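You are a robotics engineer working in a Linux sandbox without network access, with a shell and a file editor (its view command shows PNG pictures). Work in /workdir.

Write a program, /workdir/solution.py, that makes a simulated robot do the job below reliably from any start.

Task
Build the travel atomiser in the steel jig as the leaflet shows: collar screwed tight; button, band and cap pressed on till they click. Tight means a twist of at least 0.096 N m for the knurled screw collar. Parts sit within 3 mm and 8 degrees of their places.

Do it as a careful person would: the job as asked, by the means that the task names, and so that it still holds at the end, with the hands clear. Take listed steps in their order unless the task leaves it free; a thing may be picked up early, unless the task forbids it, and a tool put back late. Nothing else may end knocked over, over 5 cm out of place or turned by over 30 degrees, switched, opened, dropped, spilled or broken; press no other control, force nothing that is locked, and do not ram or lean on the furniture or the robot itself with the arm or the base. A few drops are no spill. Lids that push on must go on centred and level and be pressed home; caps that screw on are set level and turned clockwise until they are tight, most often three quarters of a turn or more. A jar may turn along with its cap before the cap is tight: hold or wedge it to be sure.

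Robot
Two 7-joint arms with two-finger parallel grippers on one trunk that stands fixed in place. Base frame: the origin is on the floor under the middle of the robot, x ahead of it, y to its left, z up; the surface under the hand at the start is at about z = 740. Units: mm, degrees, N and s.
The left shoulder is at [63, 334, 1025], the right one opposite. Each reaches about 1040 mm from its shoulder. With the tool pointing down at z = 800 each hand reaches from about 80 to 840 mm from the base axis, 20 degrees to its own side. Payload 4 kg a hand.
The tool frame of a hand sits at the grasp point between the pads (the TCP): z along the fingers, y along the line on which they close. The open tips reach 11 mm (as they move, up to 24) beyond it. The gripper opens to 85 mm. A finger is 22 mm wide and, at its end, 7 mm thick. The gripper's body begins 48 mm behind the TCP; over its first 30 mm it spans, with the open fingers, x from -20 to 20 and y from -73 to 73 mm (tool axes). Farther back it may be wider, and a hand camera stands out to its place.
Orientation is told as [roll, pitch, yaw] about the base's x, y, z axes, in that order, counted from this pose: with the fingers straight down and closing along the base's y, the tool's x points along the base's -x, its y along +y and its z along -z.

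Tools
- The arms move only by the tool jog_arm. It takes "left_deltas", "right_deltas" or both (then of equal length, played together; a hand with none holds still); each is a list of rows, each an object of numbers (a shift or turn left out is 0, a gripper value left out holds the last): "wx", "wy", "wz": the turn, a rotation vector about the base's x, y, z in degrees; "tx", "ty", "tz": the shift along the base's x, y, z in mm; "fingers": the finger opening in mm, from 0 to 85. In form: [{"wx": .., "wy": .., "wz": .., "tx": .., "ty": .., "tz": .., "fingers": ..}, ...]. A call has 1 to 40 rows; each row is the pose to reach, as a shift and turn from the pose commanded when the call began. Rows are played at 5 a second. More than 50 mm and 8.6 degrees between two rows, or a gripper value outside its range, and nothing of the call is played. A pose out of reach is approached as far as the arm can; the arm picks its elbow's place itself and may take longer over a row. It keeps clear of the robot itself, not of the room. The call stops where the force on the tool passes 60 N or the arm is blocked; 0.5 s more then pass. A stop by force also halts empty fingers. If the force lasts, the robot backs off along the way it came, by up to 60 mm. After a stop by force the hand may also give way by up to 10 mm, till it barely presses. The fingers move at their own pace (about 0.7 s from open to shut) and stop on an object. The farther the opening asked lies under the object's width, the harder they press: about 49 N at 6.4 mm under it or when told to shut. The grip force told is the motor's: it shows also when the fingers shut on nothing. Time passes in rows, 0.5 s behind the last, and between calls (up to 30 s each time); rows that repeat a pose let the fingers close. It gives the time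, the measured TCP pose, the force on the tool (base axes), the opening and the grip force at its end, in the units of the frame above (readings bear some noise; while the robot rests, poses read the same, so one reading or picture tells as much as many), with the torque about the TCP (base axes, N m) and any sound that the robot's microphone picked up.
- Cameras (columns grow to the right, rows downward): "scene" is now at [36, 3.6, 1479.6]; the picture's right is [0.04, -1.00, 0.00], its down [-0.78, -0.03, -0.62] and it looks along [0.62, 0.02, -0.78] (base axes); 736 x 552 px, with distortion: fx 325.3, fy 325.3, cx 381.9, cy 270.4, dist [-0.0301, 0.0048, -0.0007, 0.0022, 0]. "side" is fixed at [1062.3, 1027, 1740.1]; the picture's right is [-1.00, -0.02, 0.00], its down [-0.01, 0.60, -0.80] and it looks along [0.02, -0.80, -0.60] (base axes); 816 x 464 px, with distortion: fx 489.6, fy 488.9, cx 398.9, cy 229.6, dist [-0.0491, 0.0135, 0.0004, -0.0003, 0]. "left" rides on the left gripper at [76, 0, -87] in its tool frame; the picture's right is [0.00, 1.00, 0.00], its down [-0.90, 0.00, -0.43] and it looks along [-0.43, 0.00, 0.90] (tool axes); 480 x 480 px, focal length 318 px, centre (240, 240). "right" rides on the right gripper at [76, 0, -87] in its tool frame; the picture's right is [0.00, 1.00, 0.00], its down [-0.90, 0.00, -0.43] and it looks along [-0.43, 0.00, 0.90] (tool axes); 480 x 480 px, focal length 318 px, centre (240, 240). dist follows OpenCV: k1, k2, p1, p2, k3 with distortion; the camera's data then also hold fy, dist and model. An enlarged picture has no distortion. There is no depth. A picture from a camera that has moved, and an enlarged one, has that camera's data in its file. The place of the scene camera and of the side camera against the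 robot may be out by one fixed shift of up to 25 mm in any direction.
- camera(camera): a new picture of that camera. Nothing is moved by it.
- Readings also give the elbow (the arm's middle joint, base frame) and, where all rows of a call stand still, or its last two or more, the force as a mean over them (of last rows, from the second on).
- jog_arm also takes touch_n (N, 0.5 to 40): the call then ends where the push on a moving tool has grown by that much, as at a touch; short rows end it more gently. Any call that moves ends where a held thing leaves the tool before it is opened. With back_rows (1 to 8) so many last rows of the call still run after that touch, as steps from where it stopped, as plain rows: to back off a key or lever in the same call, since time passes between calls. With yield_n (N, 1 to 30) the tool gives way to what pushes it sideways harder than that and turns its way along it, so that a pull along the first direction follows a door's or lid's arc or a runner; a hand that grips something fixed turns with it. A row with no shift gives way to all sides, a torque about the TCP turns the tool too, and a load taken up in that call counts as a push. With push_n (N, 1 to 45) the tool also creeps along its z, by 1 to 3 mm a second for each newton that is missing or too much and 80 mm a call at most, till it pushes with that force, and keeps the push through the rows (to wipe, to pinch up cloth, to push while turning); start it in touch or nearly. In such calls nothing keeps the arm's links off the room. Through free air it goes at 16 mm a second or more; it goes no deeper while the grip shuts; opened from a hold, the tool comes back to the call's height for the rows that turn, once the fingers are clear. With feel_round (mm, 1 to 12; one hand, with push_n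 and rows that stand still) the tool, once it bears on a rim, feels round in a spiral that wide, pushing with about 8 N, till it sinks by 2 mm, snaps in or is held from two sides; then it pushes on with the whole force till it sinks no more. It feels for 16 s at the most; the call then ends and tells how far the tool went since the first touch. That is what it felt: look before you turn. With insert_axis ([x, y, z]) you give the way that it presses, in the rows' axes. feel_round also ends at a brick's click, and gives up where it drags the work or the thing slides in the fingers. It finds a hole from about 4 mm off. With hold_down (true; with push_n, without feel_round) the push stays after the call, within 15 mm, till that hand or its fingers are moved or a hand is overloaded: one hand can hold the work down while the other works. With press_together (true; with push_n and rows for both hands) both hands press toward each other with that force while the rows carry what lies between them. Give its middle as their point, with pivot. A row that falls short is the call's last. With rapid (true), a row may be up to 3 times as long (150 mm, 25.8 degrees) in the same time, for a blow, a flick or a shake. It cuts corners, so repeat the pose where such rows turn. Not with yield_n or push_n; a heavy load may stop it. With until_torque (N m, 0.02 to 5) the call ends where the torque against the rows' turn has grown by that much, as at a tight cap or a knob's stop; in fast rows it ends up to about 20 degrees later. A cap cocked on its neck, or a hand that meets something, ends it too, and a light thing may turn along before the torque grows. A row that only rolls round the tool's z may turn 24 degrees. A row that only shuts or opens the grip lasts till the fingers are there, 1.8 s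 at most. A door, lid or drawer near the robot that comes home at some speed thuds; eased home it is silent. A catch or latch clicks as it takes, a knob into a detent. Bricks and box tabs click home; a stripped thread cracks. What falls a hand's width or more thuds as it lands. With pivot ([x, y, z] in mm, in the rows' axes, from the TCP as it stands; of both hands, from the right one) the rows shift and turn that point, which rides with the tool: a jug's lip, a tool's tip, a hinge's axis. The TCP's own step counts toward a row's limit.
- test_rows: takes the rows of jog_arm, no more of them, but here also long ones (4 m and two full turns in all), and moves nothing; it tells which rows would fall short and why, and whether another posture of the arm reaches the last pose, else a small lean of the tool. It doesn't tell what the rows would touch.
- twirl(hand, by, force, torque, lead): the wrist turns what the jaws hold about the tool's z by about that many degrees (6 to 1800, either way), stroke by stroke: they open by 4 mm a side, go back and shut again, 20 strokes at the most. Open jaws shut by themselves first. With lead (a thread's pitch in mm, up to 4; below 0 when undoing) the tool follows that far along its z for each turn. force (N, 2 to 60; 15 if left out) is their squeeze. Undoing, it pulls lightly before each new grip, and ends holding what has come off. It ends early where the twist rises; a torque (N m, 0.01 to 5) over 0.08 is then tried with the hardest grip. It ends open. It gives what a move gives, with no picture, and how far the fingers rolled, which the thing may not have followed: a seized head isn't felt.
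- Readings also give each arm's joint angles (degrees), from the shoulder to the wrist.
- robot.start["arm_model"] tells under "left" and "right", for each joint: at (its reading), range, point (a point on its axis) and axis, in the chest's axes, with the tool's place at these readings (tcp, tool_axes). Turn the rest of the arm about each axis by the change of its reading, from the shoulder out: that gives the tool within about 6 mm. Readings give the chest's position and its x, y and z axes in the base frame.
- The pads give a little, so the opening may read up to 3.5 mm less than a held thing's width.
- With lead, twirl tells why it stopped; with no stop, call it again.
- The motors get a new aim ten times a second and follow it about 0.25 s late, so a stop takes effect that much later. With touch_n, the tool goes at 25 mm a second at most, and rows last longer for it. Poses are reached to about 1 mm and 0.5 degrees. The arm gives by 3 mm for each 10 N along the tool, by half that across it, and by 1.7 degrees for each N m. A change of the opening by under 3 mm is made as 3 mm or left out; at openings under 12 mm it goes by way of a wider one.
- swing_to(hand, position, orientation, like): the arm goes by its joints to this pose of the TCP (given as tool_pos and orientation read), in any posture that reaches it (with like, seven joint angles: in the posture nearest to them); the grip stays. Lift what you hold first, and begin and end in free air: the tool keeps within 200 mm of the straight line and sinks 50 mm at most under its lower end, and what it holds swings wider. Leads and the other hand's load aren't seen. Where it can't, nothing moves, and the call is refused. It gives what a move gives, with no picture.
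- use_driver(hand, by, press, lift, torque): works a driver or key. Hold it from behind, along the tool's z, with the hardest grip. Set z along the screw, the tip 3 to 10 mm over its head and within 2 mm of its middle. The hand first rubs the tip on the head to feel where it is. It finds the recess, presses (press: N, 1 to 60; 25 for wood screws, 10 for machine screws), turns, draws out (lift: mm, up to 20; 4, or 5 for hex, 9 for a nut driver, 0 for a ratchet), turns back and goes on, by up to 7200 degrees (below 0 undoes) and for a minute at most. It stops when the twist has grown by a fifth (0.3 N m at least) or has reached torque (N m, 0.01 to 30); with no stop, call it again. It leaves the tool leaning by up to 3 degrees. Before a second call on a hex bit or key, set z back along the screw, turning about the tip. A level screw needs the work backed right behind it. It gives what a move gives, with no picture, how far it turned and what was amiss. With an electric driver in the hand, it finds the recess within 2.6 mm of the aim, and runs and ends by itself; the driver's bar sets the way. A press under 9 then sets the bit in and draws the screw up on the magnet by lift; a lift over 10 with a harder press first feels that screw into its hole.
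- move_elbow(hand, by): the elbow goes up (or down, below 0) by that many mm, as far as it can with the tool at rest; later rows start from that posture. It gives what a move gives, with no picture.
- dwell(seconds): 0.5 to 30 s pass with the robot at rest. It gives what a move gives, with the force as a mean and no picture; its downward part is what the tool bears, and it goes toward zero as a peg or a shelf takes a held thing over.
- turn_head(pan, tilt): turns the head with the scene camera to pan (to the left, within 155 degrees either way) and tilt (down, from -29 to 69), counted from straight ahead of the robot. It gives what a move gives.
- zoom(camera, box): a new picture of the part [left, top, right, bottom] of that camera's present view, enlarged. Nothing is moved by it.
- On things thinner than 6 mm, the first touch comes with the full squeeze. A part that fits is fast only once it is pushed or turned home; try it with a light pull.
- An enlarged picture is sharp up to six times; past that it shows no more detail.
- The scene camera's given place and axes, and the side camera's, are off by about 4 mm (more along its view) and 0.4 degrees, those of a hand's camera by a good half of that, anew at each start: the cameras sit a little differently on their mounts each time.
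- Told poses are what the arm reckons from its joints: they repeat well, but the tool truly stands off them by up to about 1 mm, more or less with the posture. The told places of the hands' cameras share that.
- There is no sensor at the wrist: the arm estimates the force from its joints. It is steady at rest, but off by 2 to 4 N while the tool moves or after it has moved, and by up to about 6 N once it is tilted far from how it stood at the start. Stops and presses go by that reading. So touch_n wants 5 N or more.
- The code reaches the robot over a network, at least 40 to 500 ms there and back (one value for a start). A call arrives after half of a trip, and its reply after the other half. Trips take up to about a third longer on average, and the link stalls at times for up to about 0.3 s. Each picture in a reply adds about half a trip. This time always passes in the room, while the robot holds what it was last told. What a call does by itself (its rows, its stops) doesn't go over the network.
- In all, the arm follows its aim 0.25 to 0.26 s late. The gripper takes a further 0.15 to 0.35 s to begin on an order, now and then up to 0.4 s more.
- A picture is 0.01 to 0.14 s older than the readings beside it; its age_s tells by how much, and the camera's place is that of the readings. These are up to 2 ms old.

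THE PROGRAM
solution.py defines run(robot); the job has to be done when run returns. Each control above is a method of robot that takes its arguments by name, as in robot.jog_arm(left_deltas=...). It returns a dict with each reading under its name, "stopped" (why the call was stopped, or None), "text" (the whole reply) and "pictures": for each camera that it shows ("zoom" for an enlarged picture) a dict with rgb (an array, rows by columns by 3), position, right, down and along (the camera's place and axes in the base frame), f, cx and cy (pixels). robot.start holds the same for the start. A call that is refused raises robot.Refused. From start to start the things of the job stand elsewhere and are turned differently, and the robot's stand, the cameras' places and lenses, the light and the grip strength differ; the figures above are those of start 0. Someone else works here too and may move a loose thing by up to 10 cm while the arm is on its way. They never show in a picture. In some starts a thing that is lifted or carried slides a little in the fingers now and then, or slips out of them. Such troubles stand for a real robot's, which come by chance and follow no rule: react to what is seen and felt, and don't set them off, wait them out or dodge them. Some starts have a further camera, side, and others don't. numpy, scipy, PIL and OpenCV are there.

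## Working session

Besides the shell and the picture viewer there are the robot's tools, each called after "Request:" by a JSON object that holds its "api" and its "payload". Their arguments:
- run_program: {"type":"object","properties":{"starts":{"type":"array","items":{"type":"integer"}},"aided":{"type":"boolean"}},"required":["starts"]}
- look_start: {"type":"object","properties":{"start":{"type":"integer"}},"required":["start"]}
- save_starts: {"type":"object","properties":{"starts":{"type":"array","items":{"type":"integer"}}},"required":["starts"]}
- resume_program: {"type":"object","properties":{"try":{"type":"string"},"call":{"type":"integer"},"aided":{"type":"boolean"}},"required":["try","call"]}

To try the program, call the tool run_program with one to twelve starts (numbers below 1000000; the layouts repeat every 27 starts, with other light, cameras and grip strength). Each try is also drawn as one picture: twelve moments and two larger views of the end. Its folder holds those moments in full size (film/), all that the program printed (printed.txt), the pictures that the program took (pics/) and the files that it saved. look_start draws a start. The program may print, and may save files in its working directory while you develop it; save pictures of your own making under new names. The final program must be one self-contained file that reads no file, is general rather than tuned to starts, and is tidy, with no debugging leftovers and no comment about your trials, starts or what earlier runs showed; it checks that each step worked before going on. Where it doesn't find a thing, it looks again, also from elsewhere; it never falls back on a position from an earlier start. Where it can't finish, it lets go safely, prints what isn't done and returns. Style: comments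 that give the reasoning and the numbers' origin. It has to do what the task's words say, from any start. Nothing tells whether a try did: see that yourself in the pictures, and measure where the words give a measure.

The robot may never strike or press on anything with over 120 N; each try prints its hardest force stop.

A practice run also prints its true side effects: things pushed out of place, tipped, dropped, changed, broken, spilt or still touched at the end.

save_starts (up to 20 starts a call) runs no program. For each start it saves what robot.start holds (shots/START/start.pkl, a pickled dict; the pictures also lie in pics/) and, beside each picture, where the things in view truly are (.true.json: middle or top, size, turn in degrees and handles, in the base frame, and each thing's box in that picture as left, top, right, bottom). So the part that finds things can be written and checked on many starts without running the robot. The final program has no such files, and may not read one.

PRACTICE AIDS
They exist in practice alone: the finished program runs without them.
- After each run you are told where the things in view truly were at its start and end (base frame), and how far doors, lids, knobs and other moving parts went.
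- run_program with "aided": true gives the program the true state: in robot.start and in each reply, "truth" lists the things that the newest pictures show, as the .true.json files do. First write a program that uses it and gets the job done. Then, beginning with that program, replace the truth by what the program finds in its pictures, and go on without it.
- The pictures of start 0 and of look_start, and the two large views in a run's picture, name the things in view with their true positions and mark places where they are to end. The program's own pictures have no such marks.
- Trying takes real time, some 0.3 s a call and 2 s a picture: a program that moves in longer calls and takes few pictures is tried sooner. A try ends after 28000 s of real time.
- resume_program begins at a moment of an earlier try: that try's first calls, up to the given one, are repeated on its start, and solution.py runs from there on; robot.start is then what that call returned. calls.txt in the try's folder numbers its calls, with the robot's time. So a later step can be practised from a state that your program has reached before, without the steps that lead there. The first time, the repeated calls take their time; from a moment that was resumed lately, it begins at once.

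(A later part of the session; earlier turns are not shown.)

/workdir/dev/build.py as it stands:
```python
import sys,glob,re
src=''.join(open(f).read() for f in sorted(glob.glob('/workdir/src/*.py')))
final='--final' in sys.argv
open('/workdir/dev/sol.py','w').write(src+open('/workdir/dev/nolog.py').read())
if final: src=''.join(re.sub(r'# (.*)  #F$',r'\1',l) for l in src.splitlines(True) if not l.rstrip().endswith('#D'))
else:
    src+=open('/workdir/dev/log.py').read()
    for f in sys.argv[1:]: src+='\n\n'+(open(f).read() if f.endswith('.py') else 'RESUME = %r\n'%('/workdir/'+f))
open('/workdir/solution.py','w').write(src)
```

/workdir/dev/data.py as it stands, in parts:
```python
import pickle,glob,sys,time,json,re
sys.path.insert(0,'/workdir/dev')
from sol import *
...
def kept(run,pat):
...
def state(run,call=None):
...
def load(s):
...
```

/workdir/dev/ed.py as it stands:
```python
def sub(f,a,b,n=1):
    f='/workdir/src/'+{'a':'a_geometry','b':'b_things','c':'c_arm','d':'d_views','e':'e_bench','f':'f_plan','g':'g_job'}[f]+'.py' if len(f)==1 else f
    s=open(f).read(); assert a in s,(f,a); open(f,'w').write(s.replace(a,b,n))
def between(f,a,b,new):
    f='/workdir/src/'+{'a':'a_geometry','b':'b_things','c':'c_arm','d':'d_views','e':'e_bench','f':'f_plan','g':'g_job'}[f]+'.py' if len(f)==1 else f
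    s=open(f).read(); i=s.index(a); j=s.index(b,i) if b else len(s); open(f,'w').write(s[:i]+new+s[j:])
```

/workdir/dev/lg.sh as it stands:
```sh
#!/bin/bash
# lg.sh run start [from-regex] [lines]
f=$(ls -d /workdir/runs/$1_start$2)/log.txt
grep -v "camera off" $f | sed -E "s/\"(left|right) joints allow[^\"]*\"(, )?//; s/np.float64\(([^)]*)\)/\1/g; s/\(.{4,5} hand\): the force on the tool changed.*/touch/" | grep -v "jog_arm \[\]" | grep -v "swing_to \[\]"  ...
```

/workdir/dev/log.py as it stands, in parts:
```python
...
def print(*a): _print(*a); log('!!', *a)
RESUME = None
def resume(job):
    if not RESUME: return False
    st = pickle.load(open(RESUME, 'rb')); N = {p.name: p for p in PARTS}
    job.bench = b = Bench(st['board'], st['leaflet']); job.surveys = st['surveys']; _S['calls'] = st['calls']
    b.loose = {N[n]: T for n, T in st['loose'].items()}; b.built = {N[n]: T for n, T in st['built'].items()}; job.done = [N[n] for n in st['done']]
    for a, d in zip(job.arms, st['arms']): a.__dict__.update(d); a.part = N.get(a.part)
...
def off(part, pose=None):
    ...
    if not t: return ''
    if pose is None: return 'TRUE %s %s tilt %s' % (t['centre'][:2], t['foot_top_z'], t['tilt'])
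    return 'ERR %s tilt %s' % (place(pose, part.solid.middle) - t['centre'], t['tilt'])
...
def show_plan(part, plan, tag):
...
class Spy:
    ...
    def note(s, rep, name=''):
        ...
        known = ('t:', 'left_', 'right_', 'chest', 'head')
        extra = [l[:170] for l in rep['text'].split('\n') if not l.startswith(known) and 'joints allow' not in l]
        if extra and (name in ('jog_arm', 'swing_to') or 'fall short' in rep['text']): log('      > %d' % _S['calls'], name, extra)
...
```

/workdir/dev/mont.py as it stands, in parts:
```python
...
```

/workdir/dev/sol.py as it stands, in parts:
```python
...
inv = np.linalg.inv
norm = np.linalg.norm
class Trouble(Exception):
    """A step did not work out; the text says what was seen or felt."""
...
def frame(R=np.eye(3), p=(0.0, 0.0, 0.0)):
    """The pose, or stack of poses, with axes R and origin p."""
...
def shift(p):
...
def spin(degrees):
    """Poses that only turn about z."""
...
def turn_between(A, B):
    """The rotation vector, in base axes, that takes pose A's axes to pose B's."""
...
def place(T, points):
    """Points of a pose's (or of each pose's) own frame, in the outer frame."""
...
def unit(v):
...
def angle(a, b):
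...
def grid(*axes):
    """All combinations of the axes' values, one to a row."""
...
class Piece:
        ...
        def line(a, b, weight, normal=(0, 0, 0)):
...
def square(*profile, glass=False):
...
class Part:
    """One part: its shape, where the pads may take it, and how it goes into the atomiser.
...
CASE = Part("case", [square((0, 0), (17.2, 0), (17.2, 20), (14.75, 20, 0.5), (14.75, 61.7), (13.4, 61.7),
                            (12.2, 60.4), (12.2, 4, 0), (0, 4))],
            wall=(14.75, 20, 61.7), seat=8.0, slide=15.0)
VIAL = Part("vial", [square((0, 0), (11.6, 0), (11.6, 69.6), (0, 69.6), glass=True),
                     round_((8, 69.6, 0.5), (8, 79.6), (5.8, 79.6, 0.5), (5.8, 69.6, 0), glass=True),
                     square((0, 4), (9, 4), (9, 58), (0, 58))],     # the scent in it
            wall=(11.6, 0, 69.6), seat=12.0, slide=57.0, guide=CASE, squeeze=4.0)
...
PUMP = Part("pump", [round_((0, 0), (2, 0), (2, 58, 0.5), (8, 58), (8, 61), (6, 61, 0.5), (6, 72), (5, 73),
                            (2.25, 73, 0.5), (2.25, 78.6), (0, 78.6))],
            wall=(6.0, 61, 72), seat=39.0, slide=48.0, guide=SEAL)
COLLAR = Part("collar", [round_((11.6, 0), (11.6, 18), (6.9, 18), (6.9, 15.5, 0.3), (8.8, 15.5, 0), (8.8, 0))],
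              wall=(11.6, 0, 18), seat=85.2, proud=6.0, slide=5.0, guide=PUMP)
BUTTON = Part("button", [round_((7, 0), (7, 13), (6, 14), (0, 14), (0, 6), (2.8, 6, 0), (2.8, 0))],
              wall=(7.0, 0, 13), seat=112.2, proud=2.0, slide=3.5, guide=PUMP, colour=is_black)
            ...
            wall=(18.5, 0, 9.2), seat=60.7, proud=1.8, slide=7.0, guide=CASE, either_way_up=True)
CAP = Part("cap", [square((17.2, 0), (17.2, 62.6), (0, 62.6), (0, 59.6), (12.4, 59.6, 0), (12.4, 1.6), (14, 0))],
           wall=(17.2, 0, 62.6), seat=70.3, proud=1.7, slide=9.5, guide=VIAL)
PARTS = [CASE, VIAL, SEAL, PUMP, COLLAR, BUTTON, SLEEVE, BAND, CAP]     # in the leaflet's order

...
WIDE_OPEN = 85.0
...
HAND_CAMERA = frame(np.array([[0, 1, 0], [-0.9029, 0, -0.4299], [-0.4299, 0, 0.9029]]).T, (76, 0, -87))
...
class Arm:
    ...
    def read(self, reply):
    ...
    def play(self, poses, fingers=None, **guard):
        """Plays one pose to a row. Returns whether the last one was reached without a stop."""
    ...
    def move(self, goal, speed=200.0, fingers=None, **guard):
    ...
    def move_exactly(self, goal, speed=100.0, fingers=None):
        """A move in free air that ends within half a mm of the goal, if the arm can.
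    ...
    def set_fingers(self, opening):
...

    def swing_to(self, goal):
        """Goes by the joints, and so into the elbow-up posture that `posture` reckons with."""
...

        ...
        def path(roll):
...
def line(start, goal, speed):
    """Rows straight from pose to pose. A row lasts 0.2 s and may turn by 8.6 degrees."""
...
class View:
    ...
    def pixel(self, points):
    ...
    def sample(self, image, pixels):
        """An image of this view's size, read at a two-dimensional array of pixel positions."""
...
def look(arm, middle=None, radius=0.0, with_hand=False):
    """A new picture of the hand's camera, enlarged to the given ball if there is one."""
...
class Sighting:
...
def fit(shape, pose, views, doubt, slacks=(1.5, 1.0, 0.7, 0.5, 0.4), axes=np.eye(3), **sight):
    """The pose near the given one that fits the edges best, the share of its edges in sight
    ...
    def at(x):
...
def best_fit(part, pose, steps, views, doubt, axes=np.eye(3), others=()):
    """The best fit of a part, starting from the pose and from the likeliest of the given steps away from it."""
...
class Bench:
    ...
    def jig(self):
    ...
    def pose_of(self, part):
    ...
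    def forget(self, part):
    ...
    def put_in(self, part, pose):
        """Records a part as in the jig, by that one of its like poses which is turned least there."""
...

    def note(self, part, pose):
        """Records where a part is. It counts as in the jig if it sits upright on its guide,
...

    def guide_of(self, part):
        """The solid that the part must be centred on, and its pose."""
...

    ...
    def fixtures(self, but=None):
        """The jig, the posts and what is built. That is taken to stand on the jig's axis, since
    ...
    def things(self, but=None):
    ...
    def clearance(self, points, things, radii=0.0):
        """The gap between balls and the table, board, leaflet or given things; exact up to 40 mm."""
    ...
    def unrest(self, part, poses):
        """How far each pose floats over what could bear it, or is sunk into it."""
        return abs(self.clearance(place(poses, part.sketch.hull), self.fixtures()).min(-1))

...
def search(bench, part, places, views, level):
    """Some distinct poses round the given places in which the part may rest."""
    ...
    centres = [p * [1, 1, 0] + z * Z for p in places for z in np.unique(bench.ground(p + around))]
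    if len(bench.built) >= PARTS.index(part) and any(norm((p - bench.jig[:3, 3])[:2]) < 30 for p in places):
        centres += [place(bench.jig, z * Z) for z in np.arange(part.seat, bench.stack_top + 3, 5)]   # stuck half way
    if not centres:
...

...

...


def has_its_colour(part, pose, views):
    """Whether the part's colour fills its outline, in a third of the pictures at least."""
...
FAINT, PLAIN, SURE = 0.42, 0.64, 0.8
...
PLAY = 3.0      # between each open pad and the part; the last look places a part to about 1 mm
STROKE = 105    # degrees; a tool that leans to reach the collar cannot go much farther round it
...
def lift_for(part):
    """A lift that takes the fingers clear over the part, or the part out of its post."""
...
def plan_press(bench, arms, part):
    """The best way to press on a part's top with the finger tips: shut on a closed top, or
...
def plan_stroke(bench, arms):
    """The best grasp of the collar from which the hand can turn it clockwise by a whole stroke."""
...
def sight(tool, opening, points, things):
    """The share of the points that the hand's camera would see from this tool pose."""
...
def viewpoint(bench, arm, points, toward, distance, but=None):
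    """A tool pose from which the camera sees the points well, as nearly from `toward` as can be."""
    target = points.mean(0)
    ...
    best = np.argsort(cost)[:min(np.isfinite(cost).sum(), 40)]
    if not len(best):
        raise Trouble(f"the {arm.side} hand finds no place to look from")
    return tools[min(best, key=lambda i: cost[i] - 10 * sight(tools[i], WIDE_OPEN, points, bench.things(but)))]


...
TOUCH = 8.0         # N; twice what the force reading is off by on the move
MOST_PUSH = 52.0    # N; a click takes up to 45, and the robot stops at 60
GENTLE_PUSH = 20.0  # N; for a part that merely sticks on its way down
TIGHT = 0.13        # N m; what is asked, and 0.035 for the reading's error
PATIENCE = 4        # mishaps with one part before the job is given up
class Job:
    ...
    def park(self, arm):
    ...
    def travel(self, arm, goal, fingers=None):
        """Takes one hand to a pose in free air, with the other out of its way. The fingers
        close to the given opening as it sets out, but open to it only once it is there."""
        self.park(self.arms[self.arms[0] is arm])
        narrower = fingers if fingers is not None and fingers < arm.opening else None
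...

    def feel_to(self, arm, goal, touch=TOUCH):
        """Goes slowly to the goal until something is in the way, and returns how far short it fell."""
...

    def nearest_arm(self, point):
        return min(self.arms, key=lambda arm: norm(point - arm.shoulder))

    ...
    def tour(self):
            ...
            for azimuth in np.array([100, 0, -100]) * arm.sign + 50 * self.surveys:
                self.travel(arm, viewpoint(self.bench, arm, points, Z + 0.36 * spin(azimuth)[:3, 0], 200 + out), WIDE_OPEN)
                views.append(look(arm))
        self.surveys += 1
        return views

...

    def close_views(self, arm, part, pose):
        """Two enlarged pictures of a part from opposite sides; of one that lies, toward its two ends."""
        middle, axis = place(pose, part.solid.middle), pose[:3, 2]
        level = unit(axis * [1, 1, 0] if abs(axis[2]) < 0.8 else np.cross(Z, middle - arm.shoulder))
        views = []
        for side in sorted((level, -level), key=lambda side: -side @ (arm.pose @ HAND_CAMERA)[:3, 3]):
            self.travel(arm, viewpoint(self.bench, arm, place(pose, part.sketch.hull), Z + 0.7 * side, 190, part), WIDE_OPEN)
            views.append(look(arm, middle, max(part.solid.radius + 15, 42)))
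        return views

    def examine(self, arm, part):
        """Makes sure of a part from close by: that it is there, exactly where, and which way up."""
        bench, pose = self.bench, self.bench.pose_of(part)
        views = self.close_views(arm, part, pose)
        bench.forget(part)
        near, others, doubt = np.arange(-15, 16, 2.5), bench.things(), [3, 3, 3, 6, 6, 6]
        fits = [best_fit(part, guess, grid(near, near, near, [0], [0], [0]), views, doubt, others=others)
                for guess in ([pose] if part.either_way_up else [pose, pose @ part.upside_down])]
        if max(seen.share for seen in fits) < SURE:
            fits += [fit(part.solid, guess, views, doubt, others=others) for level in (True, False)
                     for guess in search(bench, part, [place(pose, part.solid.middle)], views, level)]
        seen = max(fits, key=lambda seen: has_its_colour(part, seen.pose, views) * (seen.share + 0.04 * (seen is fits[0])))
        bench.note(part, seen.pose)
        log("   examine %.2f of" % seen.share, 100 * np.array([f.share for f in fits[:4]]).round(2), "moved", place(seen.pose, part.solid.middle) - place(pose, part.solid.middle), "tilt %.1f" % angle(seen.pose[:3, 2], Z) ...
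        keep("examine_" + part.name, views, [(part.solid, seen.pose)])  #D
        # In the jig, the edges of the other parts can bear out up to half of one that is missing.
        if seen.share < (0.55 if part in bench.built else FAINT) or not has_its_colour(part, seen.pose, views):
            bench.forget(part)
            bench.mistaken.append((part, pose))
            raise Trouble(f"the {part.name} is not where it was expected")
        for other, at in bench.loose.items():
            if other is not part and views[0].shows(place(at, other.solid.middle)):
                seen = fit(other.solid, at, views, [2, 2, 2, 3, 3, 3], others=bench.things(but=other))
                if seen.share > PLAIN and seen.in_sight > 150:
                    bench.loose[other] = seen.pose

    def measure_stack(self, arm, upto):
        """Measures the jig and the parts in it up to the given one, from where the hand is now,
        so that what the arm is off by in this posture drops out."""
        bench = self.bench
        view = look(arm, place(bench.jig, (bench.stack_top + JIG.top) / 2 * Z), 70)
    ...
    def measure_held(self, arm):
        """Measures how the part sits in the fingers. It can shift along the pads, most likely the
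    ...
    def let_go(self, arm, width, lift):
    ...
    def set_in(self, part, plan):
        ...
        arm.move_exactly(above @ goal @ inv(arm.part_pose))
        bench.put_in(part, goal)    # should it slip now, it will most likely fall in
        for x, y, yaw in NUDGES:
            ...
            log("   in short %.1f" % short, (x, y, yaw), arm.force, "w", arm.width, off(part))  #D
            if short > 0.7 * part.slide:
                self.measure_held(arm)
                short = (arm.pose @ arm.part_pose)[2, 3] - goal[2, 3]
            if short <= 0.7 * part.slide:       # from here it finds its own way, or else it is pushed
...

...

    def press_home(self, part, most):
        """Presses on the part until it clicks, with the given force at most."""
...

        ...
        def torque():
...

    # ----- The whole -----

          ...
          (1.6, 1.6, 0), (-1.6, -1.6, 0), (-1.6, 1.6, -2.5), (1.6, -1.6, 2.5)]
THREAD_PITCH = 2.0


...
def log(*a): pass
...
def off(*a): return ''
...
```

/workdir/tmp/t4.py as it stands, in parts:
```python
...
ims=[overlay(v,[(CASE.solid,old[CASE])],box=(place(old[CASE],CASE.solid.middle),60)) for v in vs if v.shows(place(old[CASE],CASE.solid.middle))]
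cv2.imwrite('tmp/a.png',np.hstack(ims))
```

View /workdir/tmp/m.png

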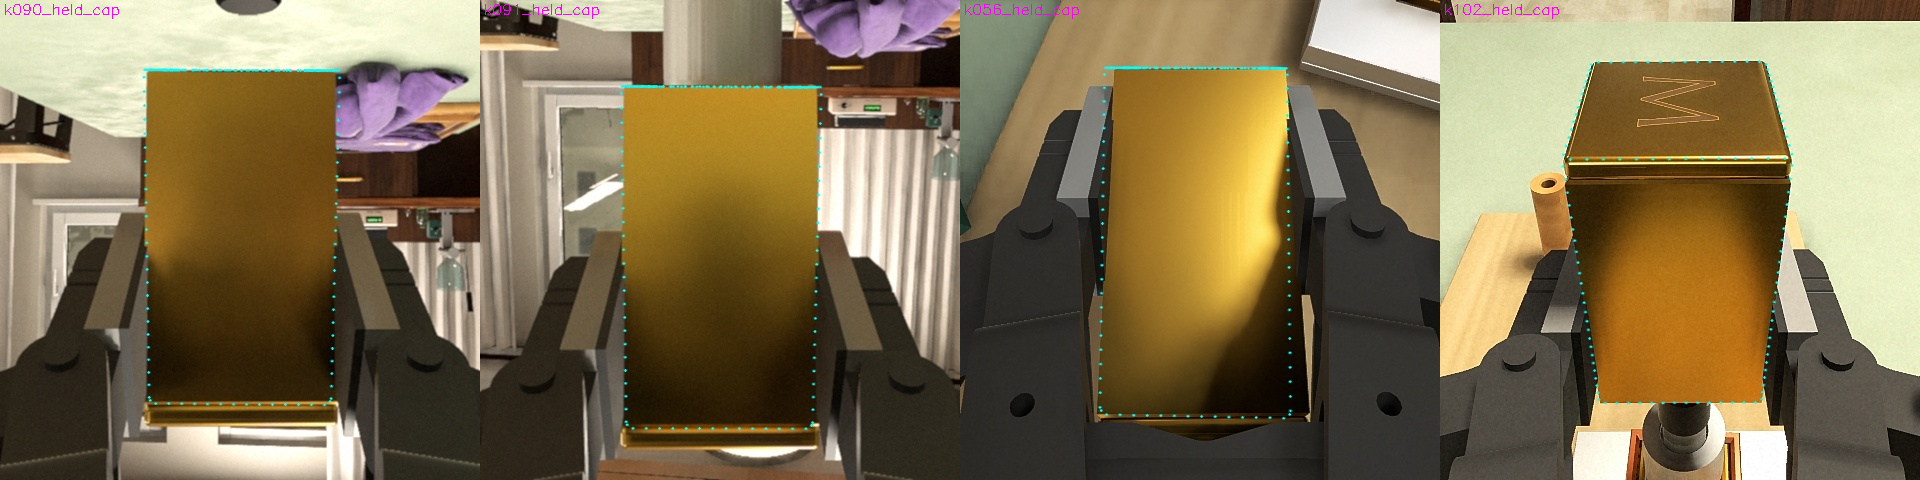

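```bash
cd /workdir; export OMP_NUM_THREADS=1 OPENBLAS_NUM_THREADS=1; cat > tmp/a.py <<'EOF'
import sys; sys.path.insert(0,"/workdir/dev")
from data import *
ims=[]
for run,pat,k in (('026_start7','held_cap',0),('026_start3','examine_cap',0),('026_start7','examine_cap',-1),('026_start3','hover_cap',0)):
    v=kept(run,pat)[k]; T=v.poses[0]
    eye=place(inv(T),v.eye)
    # rectify the face most facing the camera
    R=max([spin(a) for a in (0,90,180,270)],key=lambda R:(R[:3,0]@eye))
    yy,zz=np.meshgrid(np.arange(-22,22,0.1),np.arange(68,-4,-0.1))
    P=place(T@R,np.stack([0*yy+17.2,yy,zz],-1).reshape(-1,3))
    im=v.sample(v.rgb,v.pixel(P).reshape(*yy.shape,2))[:,:,::-1].copy()
    for z in (0,55,60,62.6,65):
        r=int((68-z)*10); cv2.line(im,(0,r),(30,r),(255,255,0),1); cv2.putText(im,str(z),(0,r-2),0,0.35,(255,255,0))
    for y in (-17.2,17.2): cv2.line(im,(int((y+22)*10),0),(int((y+22)*10),30),(255,255,0),1)
    ims.append(im)
cv2.imwrite('tmp/a.png',np.hstack(ims))
EOF
python tmp/a.py
```

```text
(no output)
```

View /workdir/tmp/a.png

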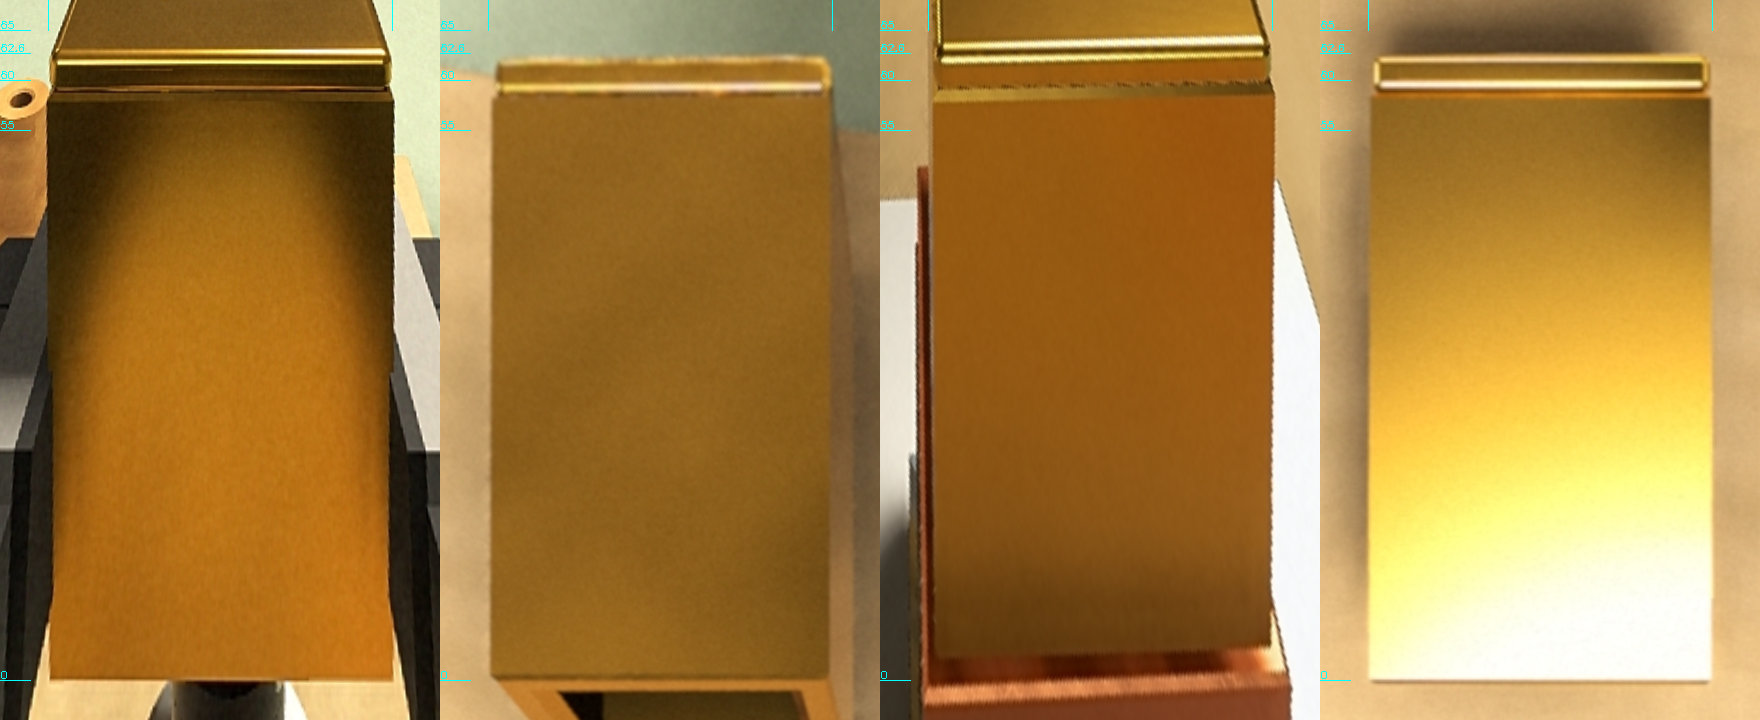

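```bash
cd /workdir; for s in 1 2 11; do echo "--- $s"; dev/lg.sh 025 $s "== pump" 400 130 | sed '/== collar/,$d' | grep "in short\|neck seal 0\|held" | head -6; done; python dev/mont.py tmp/m.png 4 480 runs/026_start1/k033_stack.jpg runs/026_start1/k035_held_pump.jpg runs/026_start1/k037_held_pump.jpg $(ls runs/026_start2/*examine_pump* | sed -n 3p)
```

```text
--- 1
 neck seal 0.58 120 [ 1.3 -0.5 0. ] -30.0
 held 0.87 183 [ 0.4 0.1 -0.1] [-0.1 0.1 -0. ] w 12.0 ERR [ 0.1 -0. -0.3] tilt 0
 in short 58.2 (0, 0, 0) [3.2 1.6 0. ] w 12.0 TRUE [687.0, -10.0] [847.0, 927.0] tilt 1
 in short 55.7 again [ 2.6 1.5 -0.3] TRUE [688.0, -10.0] [846.0, 926.0] tilt 3
 in short 55.2 again [4.2 3.3 0.3] TRUE [688.0, -10.0] [846.0, 926.0] tilt 5
 held 0.86 178 [-1.4 0. -4.8] [-0. -7.3 0. ] w 12.0 ERR [1. 0.5 2. ] tilt 5
--- 2
 neck seal 0.99 120 [ 0.9 -1.6 0. ] -15.0
 held 0.86 181 [-0. -0.1 -0.1] [0.2 0.2 0. ] w 12.0 ERR [ 0.1 0.6 -0.4] tilt 0
 in short 1.7 (0, 0, 0) [-2.1 -0.9 3.8] w 12.0 TRUE [686.0, -12.0] [791.0, 870.0] tilt 0
--- 11
```

View /workdir/tmp/m.png

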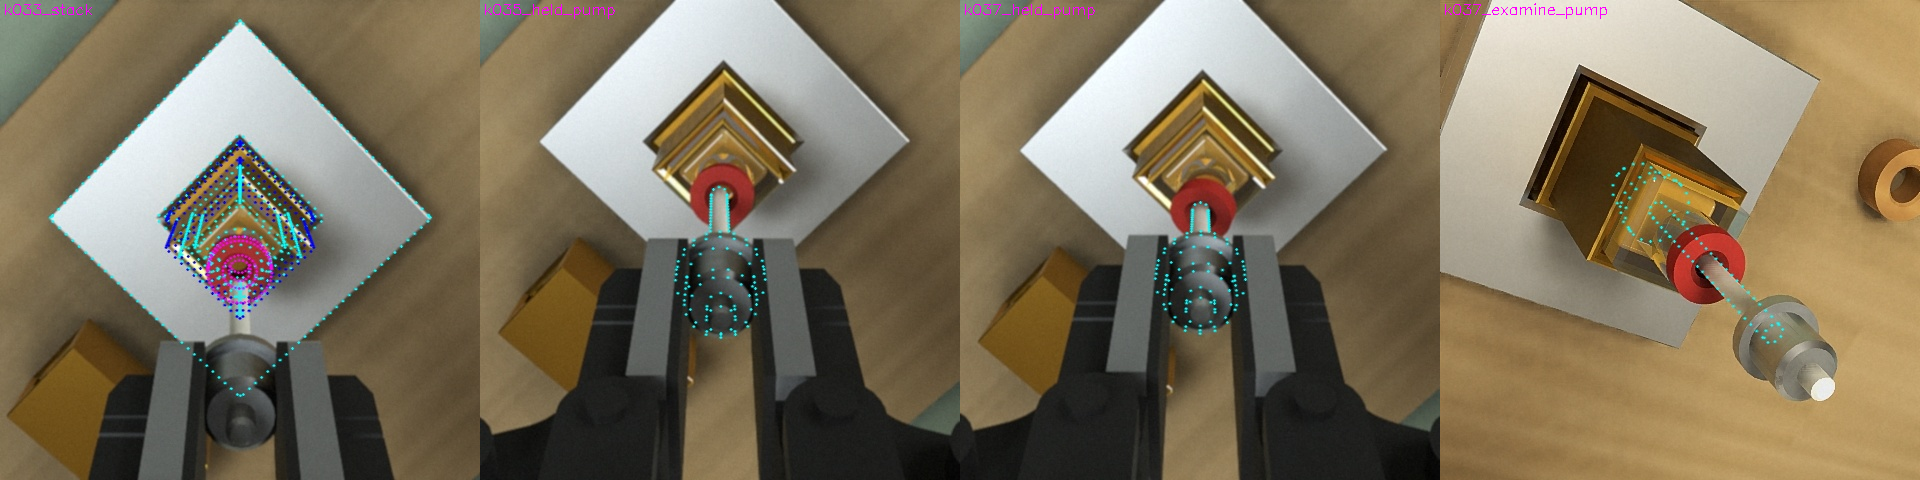

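```bash
cd /workdir; export OMP_NUM_THREADS=1 OPENBLAS_NUM_THREADS=1; cat > tmp/a.py <<'EOF'
import sys; sys.path.insert(0,"/workdir/dev")
from data import *
rows=[]
for k in (-1,-2):
  ims=[]
  for s in (1,2,3,7,12,18):
    v=kept('026_start%d'%s,'examine_neck')[k]; T=v.poses[0]; T=frame(np.eye(3),place(T,10*Z))
    yy,xx=np.meshgrid(np.arange(11,-11,-0.07),np.arange(11,-11,-0.07))
    P=place(T,np.stack([xx,yy,0*xx],-1).reshape(-1,3))
    im=v.sample(v.rgb,v.pixel(P).reshape(*yy.shape,2))[:,:,::-1].copy()
    cv2.putText(im,str(s),(5,20),0,0.7,(255,255,0),2); ims.append(im)
  rows.append(np.hstack(ims))
cv2.imwrite('tmp/a.png',np.vstack(rows))
EOF
python tmp/a.py; for s in 1 2 3 7 12 18; do dev/lg.sh 026 $s "== neck" 400 130 | sed '/== pump/,$d' | grep "in short\|plan jig" | tail -2; done
```

```text
 plan jig neck seal 1.3 right w 16 pitch 4 [ 1.6 0. 30.6]
 in short 0.1 (0, 0, 0) [2. 1.2 3.6] w 9.6 TRUE [686.0, -9.0] [839.0, 849.0] tilt 2
 plan jig neck seal 1.5 right w 16 pitch 4 [ 5.1 0. 30.3]
 in short -0.2 (0, 0, 0) [0.7 0.7 1.1] w 8.8 TRUE [686.0, -10.0] [839.0, 849.0] tilt 1
 plan jig neck seal 1.1 right w 16 pitch 0 [ 0. 0. 30.6]
 in short 0.1 (0, 0, 0) [1. 0.2 3.6] w 8.5 TRUE [685.0, -109.0] [839.0, 849.0] tilt 2
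 plan jig neck seal 4.7 right w 16 pitch 40 [22.1 0. 20.3]
 in short 0.5 (0, 0, 0) [-2. -0.7 3.5] w 9.4 TRUE [685.0, 40.0] [839.0, 849.0] tilt 1
 plan jig neck seal 1.4 right w 16 pitch 8 [ 3.3 0. 30.4]
 in short 1.0 (0, 0, 0) [-0.8 -0.2 3.5] w 10.0 TRUE [735.0, -60.0] [839.0, 849.0] tilt 1
 plan jig neck seal 1.1 left w 16 pitch 0 [ 0. 0. 30.6]
 in short 1.6 (0, 0, 0) [0.9 0.5 2.4] w 9.6 TRUE [616.0, 10.0] [842.0, 852.0] tilt 1
```

View /workdir/tmp/a.png

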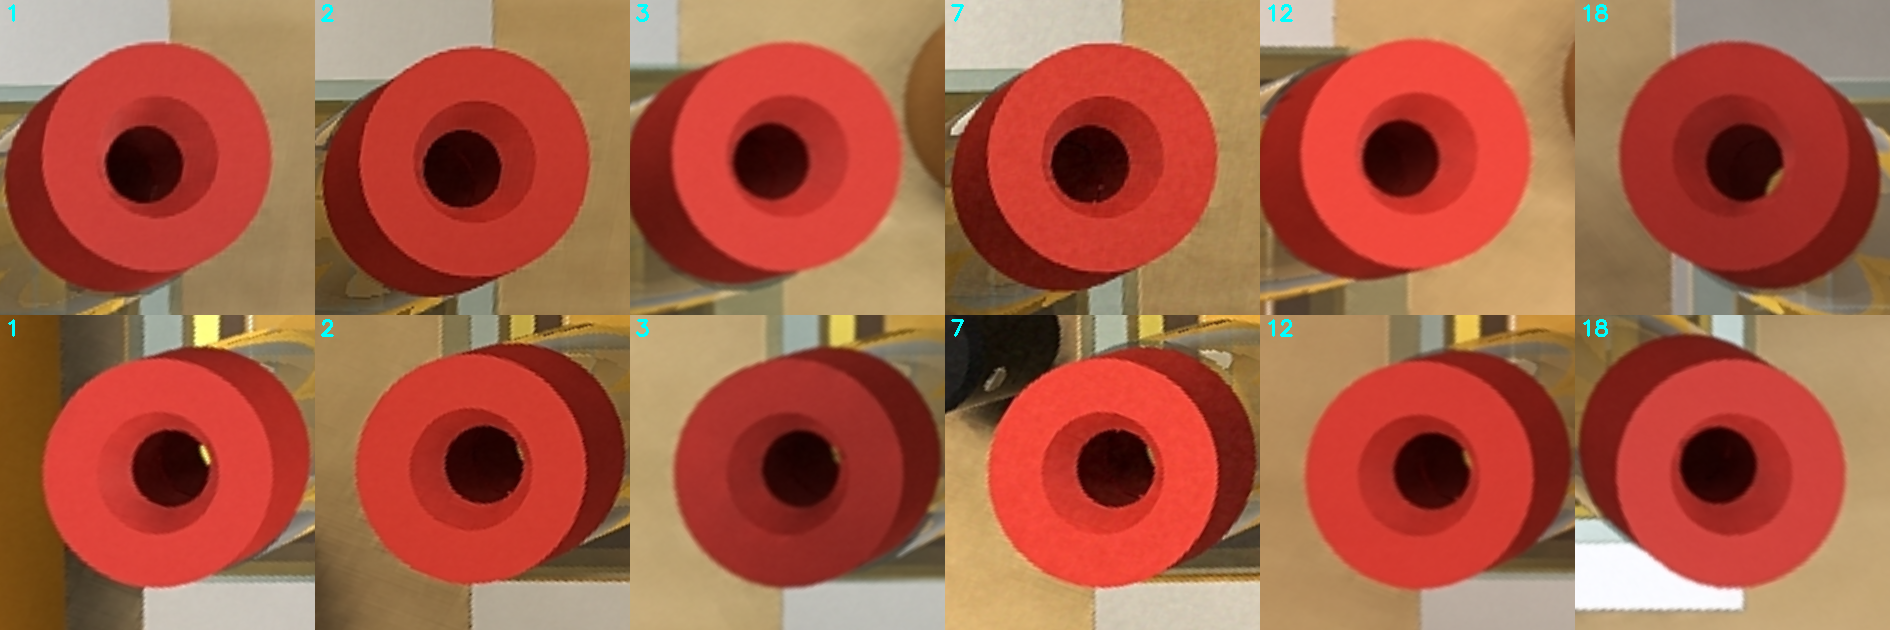

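```bash
cd /workdir; export OMP_NUM_THREADS=1 OPENBLAS_NUM_THREADS=1; cp -r src src_ctx5; cat > tmp/e1.py <<'EOF'
import sys; sys.path.insert(0,'/workdir/dev')
from ed import *
between('b','CAP = Part(','PARTS = ','''CAP = Part("cap", [square((17.1, 0), (17.1, 58.4), (16.8, 58.5, 0), (16.8, 62.6), (0, 62.6), (0, 59.6),
                          (12.4, 59.6, 0), (12.4, 1.6), (14, 0))],
           wall=(17.1, 0, 62.6), seat=70.3, proud=1.7, slide=9.5, guide=VIAL)
''')
# ---- bench
between('e','    def note(self, part, pose):','    def guide_of','''    def on_guide(self, part, poses):
        """In which poses the part that is due sits upright on its guide, be it home there or not."""
        if PARTS.index(part) != len(self.built) - (part in self.built):
            return np.zeros(len(poses), bool)
        at, (guide, guide_pose) = inv(self.jig) @ poses, self.guide_of(part)
        upright = abs(at[:, 2, 2]) if part.either_way_up else at[:, 2, 2]
        middle = place(at, part.solid.middle[None])[:, 0]
        foot = middle[:, 2] - part.solid.middle[2]
        rim = place(inv(self.jig) @ guide_pose, guide.top * Z)[2]
        return (upright > np.cos(np.radians(8))) & (norm(middle[:, :2], axis=1) < 5) & (part.seat - 8 < foot) & (foot < rim - 1.2)

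    def note(self, part, pose):
        """Records where a part is."""
        self.forget(part)
        if self.on_guide(part, pose[None])[0]:
            self.put_in(part, pose)
        else:
            self.loose[part] = pose

''')
sub('e','''        return abs(self.clearance(place(poses, part.sketch.hull), self.fixtures()).min(-1))''',
'''        gap = self.clearance(place(poses, part.sketch.hull), self.fixtures(but=part)).min(-1)
        return abs(gap) * ~self.on_guide(part, poses)''')
sub('e','''    if len(bench.built) >= PARTS.index(part) and any(norm((p - bench.jig[:3, 3])[:2]) < 30 for p in places):
        centres += [place(bench.jig, z * Z) for z in np.arange(part.seat, bench.stack_top + 3, 5)]   # stuck half way''',
'''    if len(bench.built) >= PARTS.index(part) and any(norm((p - bench.jig[:3, 3])[:2]) < 30 for p in places):
        centres += [place(bench.jig, z * Z) for z in np.arange(part.seat, bench.stack_top + 3, 4)]   # stuck half way''')
# ---- plan
sub('f','''    if not len(best):
        raise Trouble(f"the {arm.side} hand finds no place to look from")
    return tools[min(best, key=lambda i: cost[i] - 10 * sight(tools[i], WIDE_OPEN, points, bench.things(but)))]''',
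'''    if len(best):
        return tools[min(best, key=lambda i: cost[i] - 10 * sight(tools[i], WIDE_OPEN, points, bench.things(but)))]''')
sub('f','''    """A tool pose from which the camera sees the points well, as nearly from `toward` as can be."""''',
'''    """A tool pose, if there is one, from which the camera sees the points well, and nearly from `toward`."""''')
# ---- arm
sub('c','''    def swing_to(self, goal):''','''    def push(self, way, force):
        """Lets the robot creep along a direction until it pushes with this force."""
        self.play([self.aim] * 10, push_n=force, insert_axis=unit(way).tolist())

    def resists(self, torque):
        """Whether what stands between the fingers takes this twist, clockwise about the tool's axis."""
        self.read(self.robot.twirl(hand=self.side, by=15, force=20, torque=torque, lead=THREAD_PITCH))
        self.aim = self.pose
        log("      twirl", [l for l in self.text.splitlines() if not l.startswith(("left_", "right_", "chest", "head", "t:"))], self.width)  #D
        return "rose to the torque" in self.text

    def swing_to(self, goal):''')
# ---- job
sub('g','''        self.park(self.arms[self.arms[0] is arm])''','''        self.park(self.other(arm))''')
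sub('g','''    def nearest_arm(self, point):''','''    def other(self, arm):
        return self.arms[self.arms[0] is arm]

    def nearest_arm(self, point):''')
sub('g','''                self.travel(arm, viewpoint(self.bench, arm, points, Z + 0.36 * spin(azimuth)[:3, 0], 200 + out), WIDE_OPEN)
                views.append(look(arm))
''','''                if (tool := viewpoint(self.bench, arm, points, Z + 0.36 * spin(azimuth)[:3, 0], 200 + out)) is not None:
                    self.travel(arm, tool, WIDE_OPEN)
                    views.append(look(arm))
''')
between('g','    def close_views(','        bench.note(part, seen.pose)','''    def close_views(self, arm, part, pose):
        """Two enlarged pictures of a part from opposite sides; of one that lies, toward its two ends.
        Where the given hand cannot get there, the other one looks."""
        middle, axis = place(pose, part.solid.middle), pose[:3, 2]
        level = unit(axis * [1, 1, 0] if abs(axis[2]) < 0.8 else np.cross(Z, middle - arm.shoulder))
        views = []
        for side in sorted((level, -level), key=lambda side: -side @ (arm.pose @ HAND_CAMERA)[:3, 3]):
            for arm in (arm, self.other(arm)):
                if (tool := viewpoint(self.bench, arm, place(pose, part.sketch.hull), Z + 0.7 * side, 190, part)) is not None:
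                    self.travel(arm, tool, WIDE_OPEN)
                    views.append(look(arm, middle, max(part.solid.radius + 15, 42)))
                    break
        if not views:
            raise Trouble(f"the {part.name} lies out of reach")
        return views

    def examine(self, arm, part):
        """Makes sure of a part from close by: that it is there, exactly where, and which way up."""
        bench, pose = self.bench, self.bench.pose_of(part)
        views = self.close_views(arm, part, pose)
        near = np.arange(-15, 16, 2.5)
        if part in bench.built:     # it may have slid down, or stuck, anywhere along its guide
            heights = np.arange(part.seat - 6, part.seat + part.slide + 12, 1.5) - bench.built[part][2, 3]
            guesses, steps = [pose], grid([-2, 0, 2], [-2, 0, 2], heights, [0], [0], [0])
        else:
            guesses, steps = [pose, pose @ part.upside_down][:2 - part.either_way_up], grid(near, near, near, [0], [0], [0])
        bench.forget(part)
        others, doubt = bench.things(), [3, 3, 3, 6, 6, 6]

        def worth(seen):
            """Its share of edges, less up to 0.3 for a pose in which it would float or be sunk into something."""
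            amiss = np.clip((bench.unrest(part, seen.pose[None])[0] - 3) / 20, 0, 0.3)
            return has_its_colour(part, seen.pose, views) * (seen.share - amiss + 0.04 * (seen is fits[0]))

        fits = [best_fit(part, guess, steps, views, doubt, others=others) for guess in guesses]
        if max(map(worth, fits)) < SURE:
            fits += [fit(part.solid, guess, views, doubt, others=others) for level in (True, False)
                     for guess in search(bench, part, [place(pose, part.solid.middle)], views, level)]
        seen = max(fits, key=worth)
''')
sub('g','''            if short > 0.7 * part.slide:
                self.measure_held(arm)
''','''            if part is PUMP and 5 < short < PUMP_TUBE - 1:      # its tube is in the seal, and can drag there
                self.bear_down(arm, centring @ tool, GENTLE_PUSH, unloaded)
                short = arm.pose[2, 3] - tool[2, 3]
                arm.ease_off()
            if short > 0.7 * part.slide:
                self.measure_held(arm)
''')
sub('g','''        bench.put_in(part, goal)    # should''','''        unloaded = arm.force
        bench.put_in(part, goal)    # should''')
sub('c','''    def push(self, way, force):''','''    def ease_off(self):
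        """Takes back a push, by asking for the pose that the tool has."""
        self.move(self.pose, 100)

    def push(self, way, force):''')
between('g','    def press_home(','    # ----- The whole','''    def bear_down(self, arm, lowest, most, unloaded):
        """Pushes down toward a tool pose until something clicks, or the push is the given force.

        The arm gives about 1 mm to a newton along the push, and skews sideways as it does,
        which would tip the parts. So the push grows in steps, and each step takes out the skew.
        """
        clicks = arm.clicks
        while arm.clicks == clicks and arm.pose[2, 3] > lowest[2, 3] + 1 and (force := arm.force - unloaded)[2] < most:
            log("      press", force, "z %.1f" % (arm.pose[2, 3] - lowest[2, 3]), (arm.pose[:2, 3] - lowest[:2, 3]), (arm.aim - arm.pose)[:3, 3])  #D
            step = shift([*np.clip(lowest[:2, 3] - arm.pose[:2, 3] + force[:2] / 10, -1.5, 1.5), -3]) @ arm.aim
            if not arm.play([step, step]):
                break

    def press_home(self, part, most):
        """Presses on the part until it clicks, with the given force at most."""
        bench, plan = self.bench, plan_press(self.bench, self.arms, part)
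        show_plan(part, plan, "press")  #D
        if not np.isfinite(plan.cost):
            raise Trouble(f"no hand can press on the {part.name}")
        arm, lift = plan.arm, shift((max(bench.stack_top - bench.built[part][2, 3] - part.solid.top, 0) + 30) * Z)
        self.travel(arm, lift @ bench.jig @ bench.built[part] @ plan.grasp, plan.width)
        self.measure_stack(arm, part)
        tool = bench.jig @ bench.built[part] @ plan.grasp
        arm.move_exactly(lift @ tool)
        clicks, unloaded = arm.clicks, arm.force
        short = self.feel_to(arm, shift(-2 * Z) @ tool)
        if short < 6:
            self.bear_down(arm, shift((part.seat - bench.built[part][2, 3] - 7) * Z) @ tool, min(most, GENTLE_PUSH), unloaded)
            if most > GENTLE_PUSH and arm.clicks == clicks:
                arm.push((arm.aim - arm.pose)[:3, 3], most)
                log("      pushed", [l for l in arm.text.splitlines() if not l.startswith(("left_", "right_", "chest", "head"))], (arm.pose - tool)[:3, 3])  #D
        log("   pressed short %.1f" % short, arm.force - unloaded, arm.clicks - clicks, off(part))  #D
        bench.built[part][2, 3] += arm.pose[2, 3] - tool[2, 3]
        arm.move(lift @ tool, 60)
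        log("   after", (arm.pose - lift @ tool)[:3, 3], arm.force - unloaded)  #D
        arm.aim = arm.pose
        arm.move(lift @ tool, 60)

    def screw_tight(self):
        """Turns the collar clockwise, stroke by stroke, until it takes the twist asked for.

        The tool turns about the collar's axis, not its own, as it may have to lean. The light
        grip slips before the thread can strip. A twist fades as soon as the hand rests, so it is
        not taken from the readings but tried with a short twirl, which feels it on the move.
        """
        bench, plan = self.bench, plan_stroke(self.bench, self.arms)
        show_plan(COLLAR, plan, "screw")  #D
        if not np.isfinite(plan.cost):
            raise Trouble("no hand can turn the collar")
        arm, lift, shut, tight = plan.arm, shift(lift_for(COLLAR) * Z), plan.width - 2.5, False

        def tool(degrees, height):
            return bench.jig @ shift([*bench.built[COLLAR][:2, 3], height]) @ plan.start @ spin(-degrees) @ plan.grasp

        def arc(first, last, height, sinking=0.0):
            shares = np.linspace(0, 1, int(abs(last - first) / 8) + 2)
            return [tool(first + s * (last - first), height - s * sinking) for s in (*shares, 1)]

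        height = np.clip(bench.built[COLLAR][2, 3], COLLAR.seat, COLLAR.seat + COLLAR.proud)
        self.travel(arm, lift @ tool(0, height), plan.width + 2 * PLAY)
        self.measure_stack(arm, COLLAR)
        if self.feel_to(arm, tool(0, height)) > 2.5:
            arm.move(lift @ tool(0, height), 60)
            raise Trouble("the fingers met something on their way to the collar")
        for stroke in range(15):        # the thread has three turns, or 11 strokes
            sinking = min(THREAD_PITCH * STROKE / 360, height - COLLAR.seat)
            turned_well = arm.play([tool(0, height - 1), *arc(0, STROKE, height - 1, sinking)], shut) and arm.width > shut + 0.3
            log("      stroke %d w %.1f" % (stroke, arm.width), arm.torque[2], off(COLLAR))  #D
            height -= sinking
            arm.set_fingers(plan.width + 2 * PLAY)
            if not turned_well:
                break
            arm.play(arc(STROKE, STROKE / 2, height))
            if height < COLLAR.seat + 0.1 and (tight := arm.resists(TIGHT)):
                # The twist has taken the parts to the end of their play; turn them back to its middle.
                arm.move_exactly(tool(STROKE / 2, height))
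                arm.set_fingers(shut)
                arm.move(tool(STROKE / 2 - 5, height), 20)
                break
            arm.play(line(arm.aim, tool(STROKE / 2, height), 100) + arc(STROKE / 2, 0, height), plan.width + 2 * PLAY)
        bench.built[COLLAR][2, 3] = height
        self.let_go(arm, plan.width, lift)
        return tight

''')
sub('g','''MOST_PUSH = 52.0    # N; a click takes up to 45, and the robot stops at 60
GENTLE_PUSH = 20.0  # N; for a part that merely sticks on its way down
TIGHT = 0.13        # N m; what is asked, and 0.035 for the reading's error''','''MOST_PUSH = 45.0    # N; the most that a click takes
GENTLE_PUSH = 25.0  # N; for a part that merely sticks on its way down
TIGHT = 0.15        # N m; half as much again as is asked, for the reading's error''')
sub('g','THREAD_PITCH = 2.0\n','')
sub('b','PARTS = [CASE','PUMP_TUBE, THREAD_PITCH = 58.0, 2.0\nPARTS = [CASE')
# dev helpers
sub('/workdir/dev/log.py',"'TRUE %s %s tilt %s' % (t['centre'][:2], t['foot_top_z'], t['tilt'])","'TRUE %s %s tilt %s yaw %s' % (t['centre'][:2], t['foot_top_z'], t['tilt'], t['yaw'])")
sub('/workdir/dev/log.py',"st = pickle.load(open(RESUME, 'rb'));","st = min((pickle.load(open(f, 'rb')) for f in RESUME), key=lambda st: sum(norm(a.pose - d['pose']) for a, d in zip(job.arms, st['arms'])));")
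sub('/workdir/dev/log.py',"'joints allow' not in l]","'joints allow' not in l and 'stops so far' not in l]")
sub('/workdir/dev/build.py',"""    for f in sys.argv[1:]: src+='\\n\\n'+(open(f).read() if f.endswith('.py') else 'RESUME = %r\\n'%('/workdir/'+f))""",
"""    for f in sys.argv[1:]: src+='\\n\\n'+(open(f).read() if f.endswith('.py') else 'RESUME = (RESUME or []) + [%r]\\n'%('/workdir/'+f))""")
EOF
python tmp/e1.py; python dev/build.py; cat > tmp/t5.py <<'EOF'
import sys; sys.path.insert(0,"/workdir/dev")
from data import *
import sol
# held cap with the new model
for run in ('026_start3','026_start1','026_start7','026_start18'):
    v=kept(run,'held_cap')[0]; hv=kept(run,'hover_cap')[0]
    f=fit(CAP.solid,v.poses[0],[v],[3,3,3,6,6,6])
    slides=grid(np.arange(-8,9,2),[0],np.arange(-10,11,2),[0],np.arange(-40,41,5),[0])
    b=best_fit(CAP,v.poses[0],slides,[v],[2,0.3,2.5,1,5,1],v.tool[:3,:3])
    print(run,'%.2f'%f.share,'%.2f'%b.share,place(b.pose,CAP.solid.middle)-place(v.poses[0],CAP.solid.middle),turn_between(v.poses[0],b.pose)@v.tool[:3,:3],'tilt',angle(b.pose[:3,2],Z))
# examine offline
class J(Job):
    def __init__(s): pass
    def close_views(s,arm,part,pose): return s.vs
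sol.log=print
for run,pat,k,part in (('026_start2','examine_pump',2,PUMP),('026_start2','examine_pump',6,PUMP),('026_start1','examine_pump',6,PUMP),('026_start7','examine_cap',-2,CAP),('026_start12','examine_button',2,BUTTON)):
    j=J(); j.vs=(kept(run,pat)+[None])[k-(k<0):][:2]; j.bench,arms=state(run,j.vs[0].call); t=time.time()
    try: j.examine(arms[0],part)
    except Trouble as e: print(e)
    print(run,k,time.time()-t)
EOF
python tmp/t5.py
```

```text
026_start3 0.86 0.87 [-0.12  0.45  0.1 ] [ 0.47 -0.    0.18] tilt 12.881934661661996
026_start1 0.77 0.76 [-0.01  0.    0.01] [0.12 0.01 0.01] tilt 109.93187975194812
026_start7 0.97 1.00 [ 0.03 -0.51  0.58] [ 0.05 -0.03 -0.04] tilt 0.4231674391244429
026_start18 0.97 0.97 [ 0.12 -0.26  0.96] [ 0.28 -0.04  0.2 ] tilt 90.55144452329942
   examine 0.94 of [94.] moved [ 1.38 -0.62 30.82] tilt 0.5  IN [ 1.07 -0.53 30.83] 3.6
026_start2 2 0.5865838527679443
   examine 0.96 of [96.] moved [  0.72   1.09 -30.75] tilt 0.2  IN [2.33 0.95 0.38] 4.8
026_start2 6 0.3679652214050293
   examine 0.61 of [56. 55. 49. 37.] moved [  5.21  -1.12 -14.16] tilt 13.7 
026_start1 6 2.5653176307678223
   examine 0.96 of [96.] moved [-0.12 -0.38  0.04] tilt 0.3  IN [-0.36 -0.93  1.39] -1.2
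026_start7 -2 0.44178318977355957
   examine 0.94 of [94.] moved [-1.01  1.08  0.46] tilt 0.1  IN [-1.02  1.    2.46] 0.3
026_start12 2 0.4995265007019043
```

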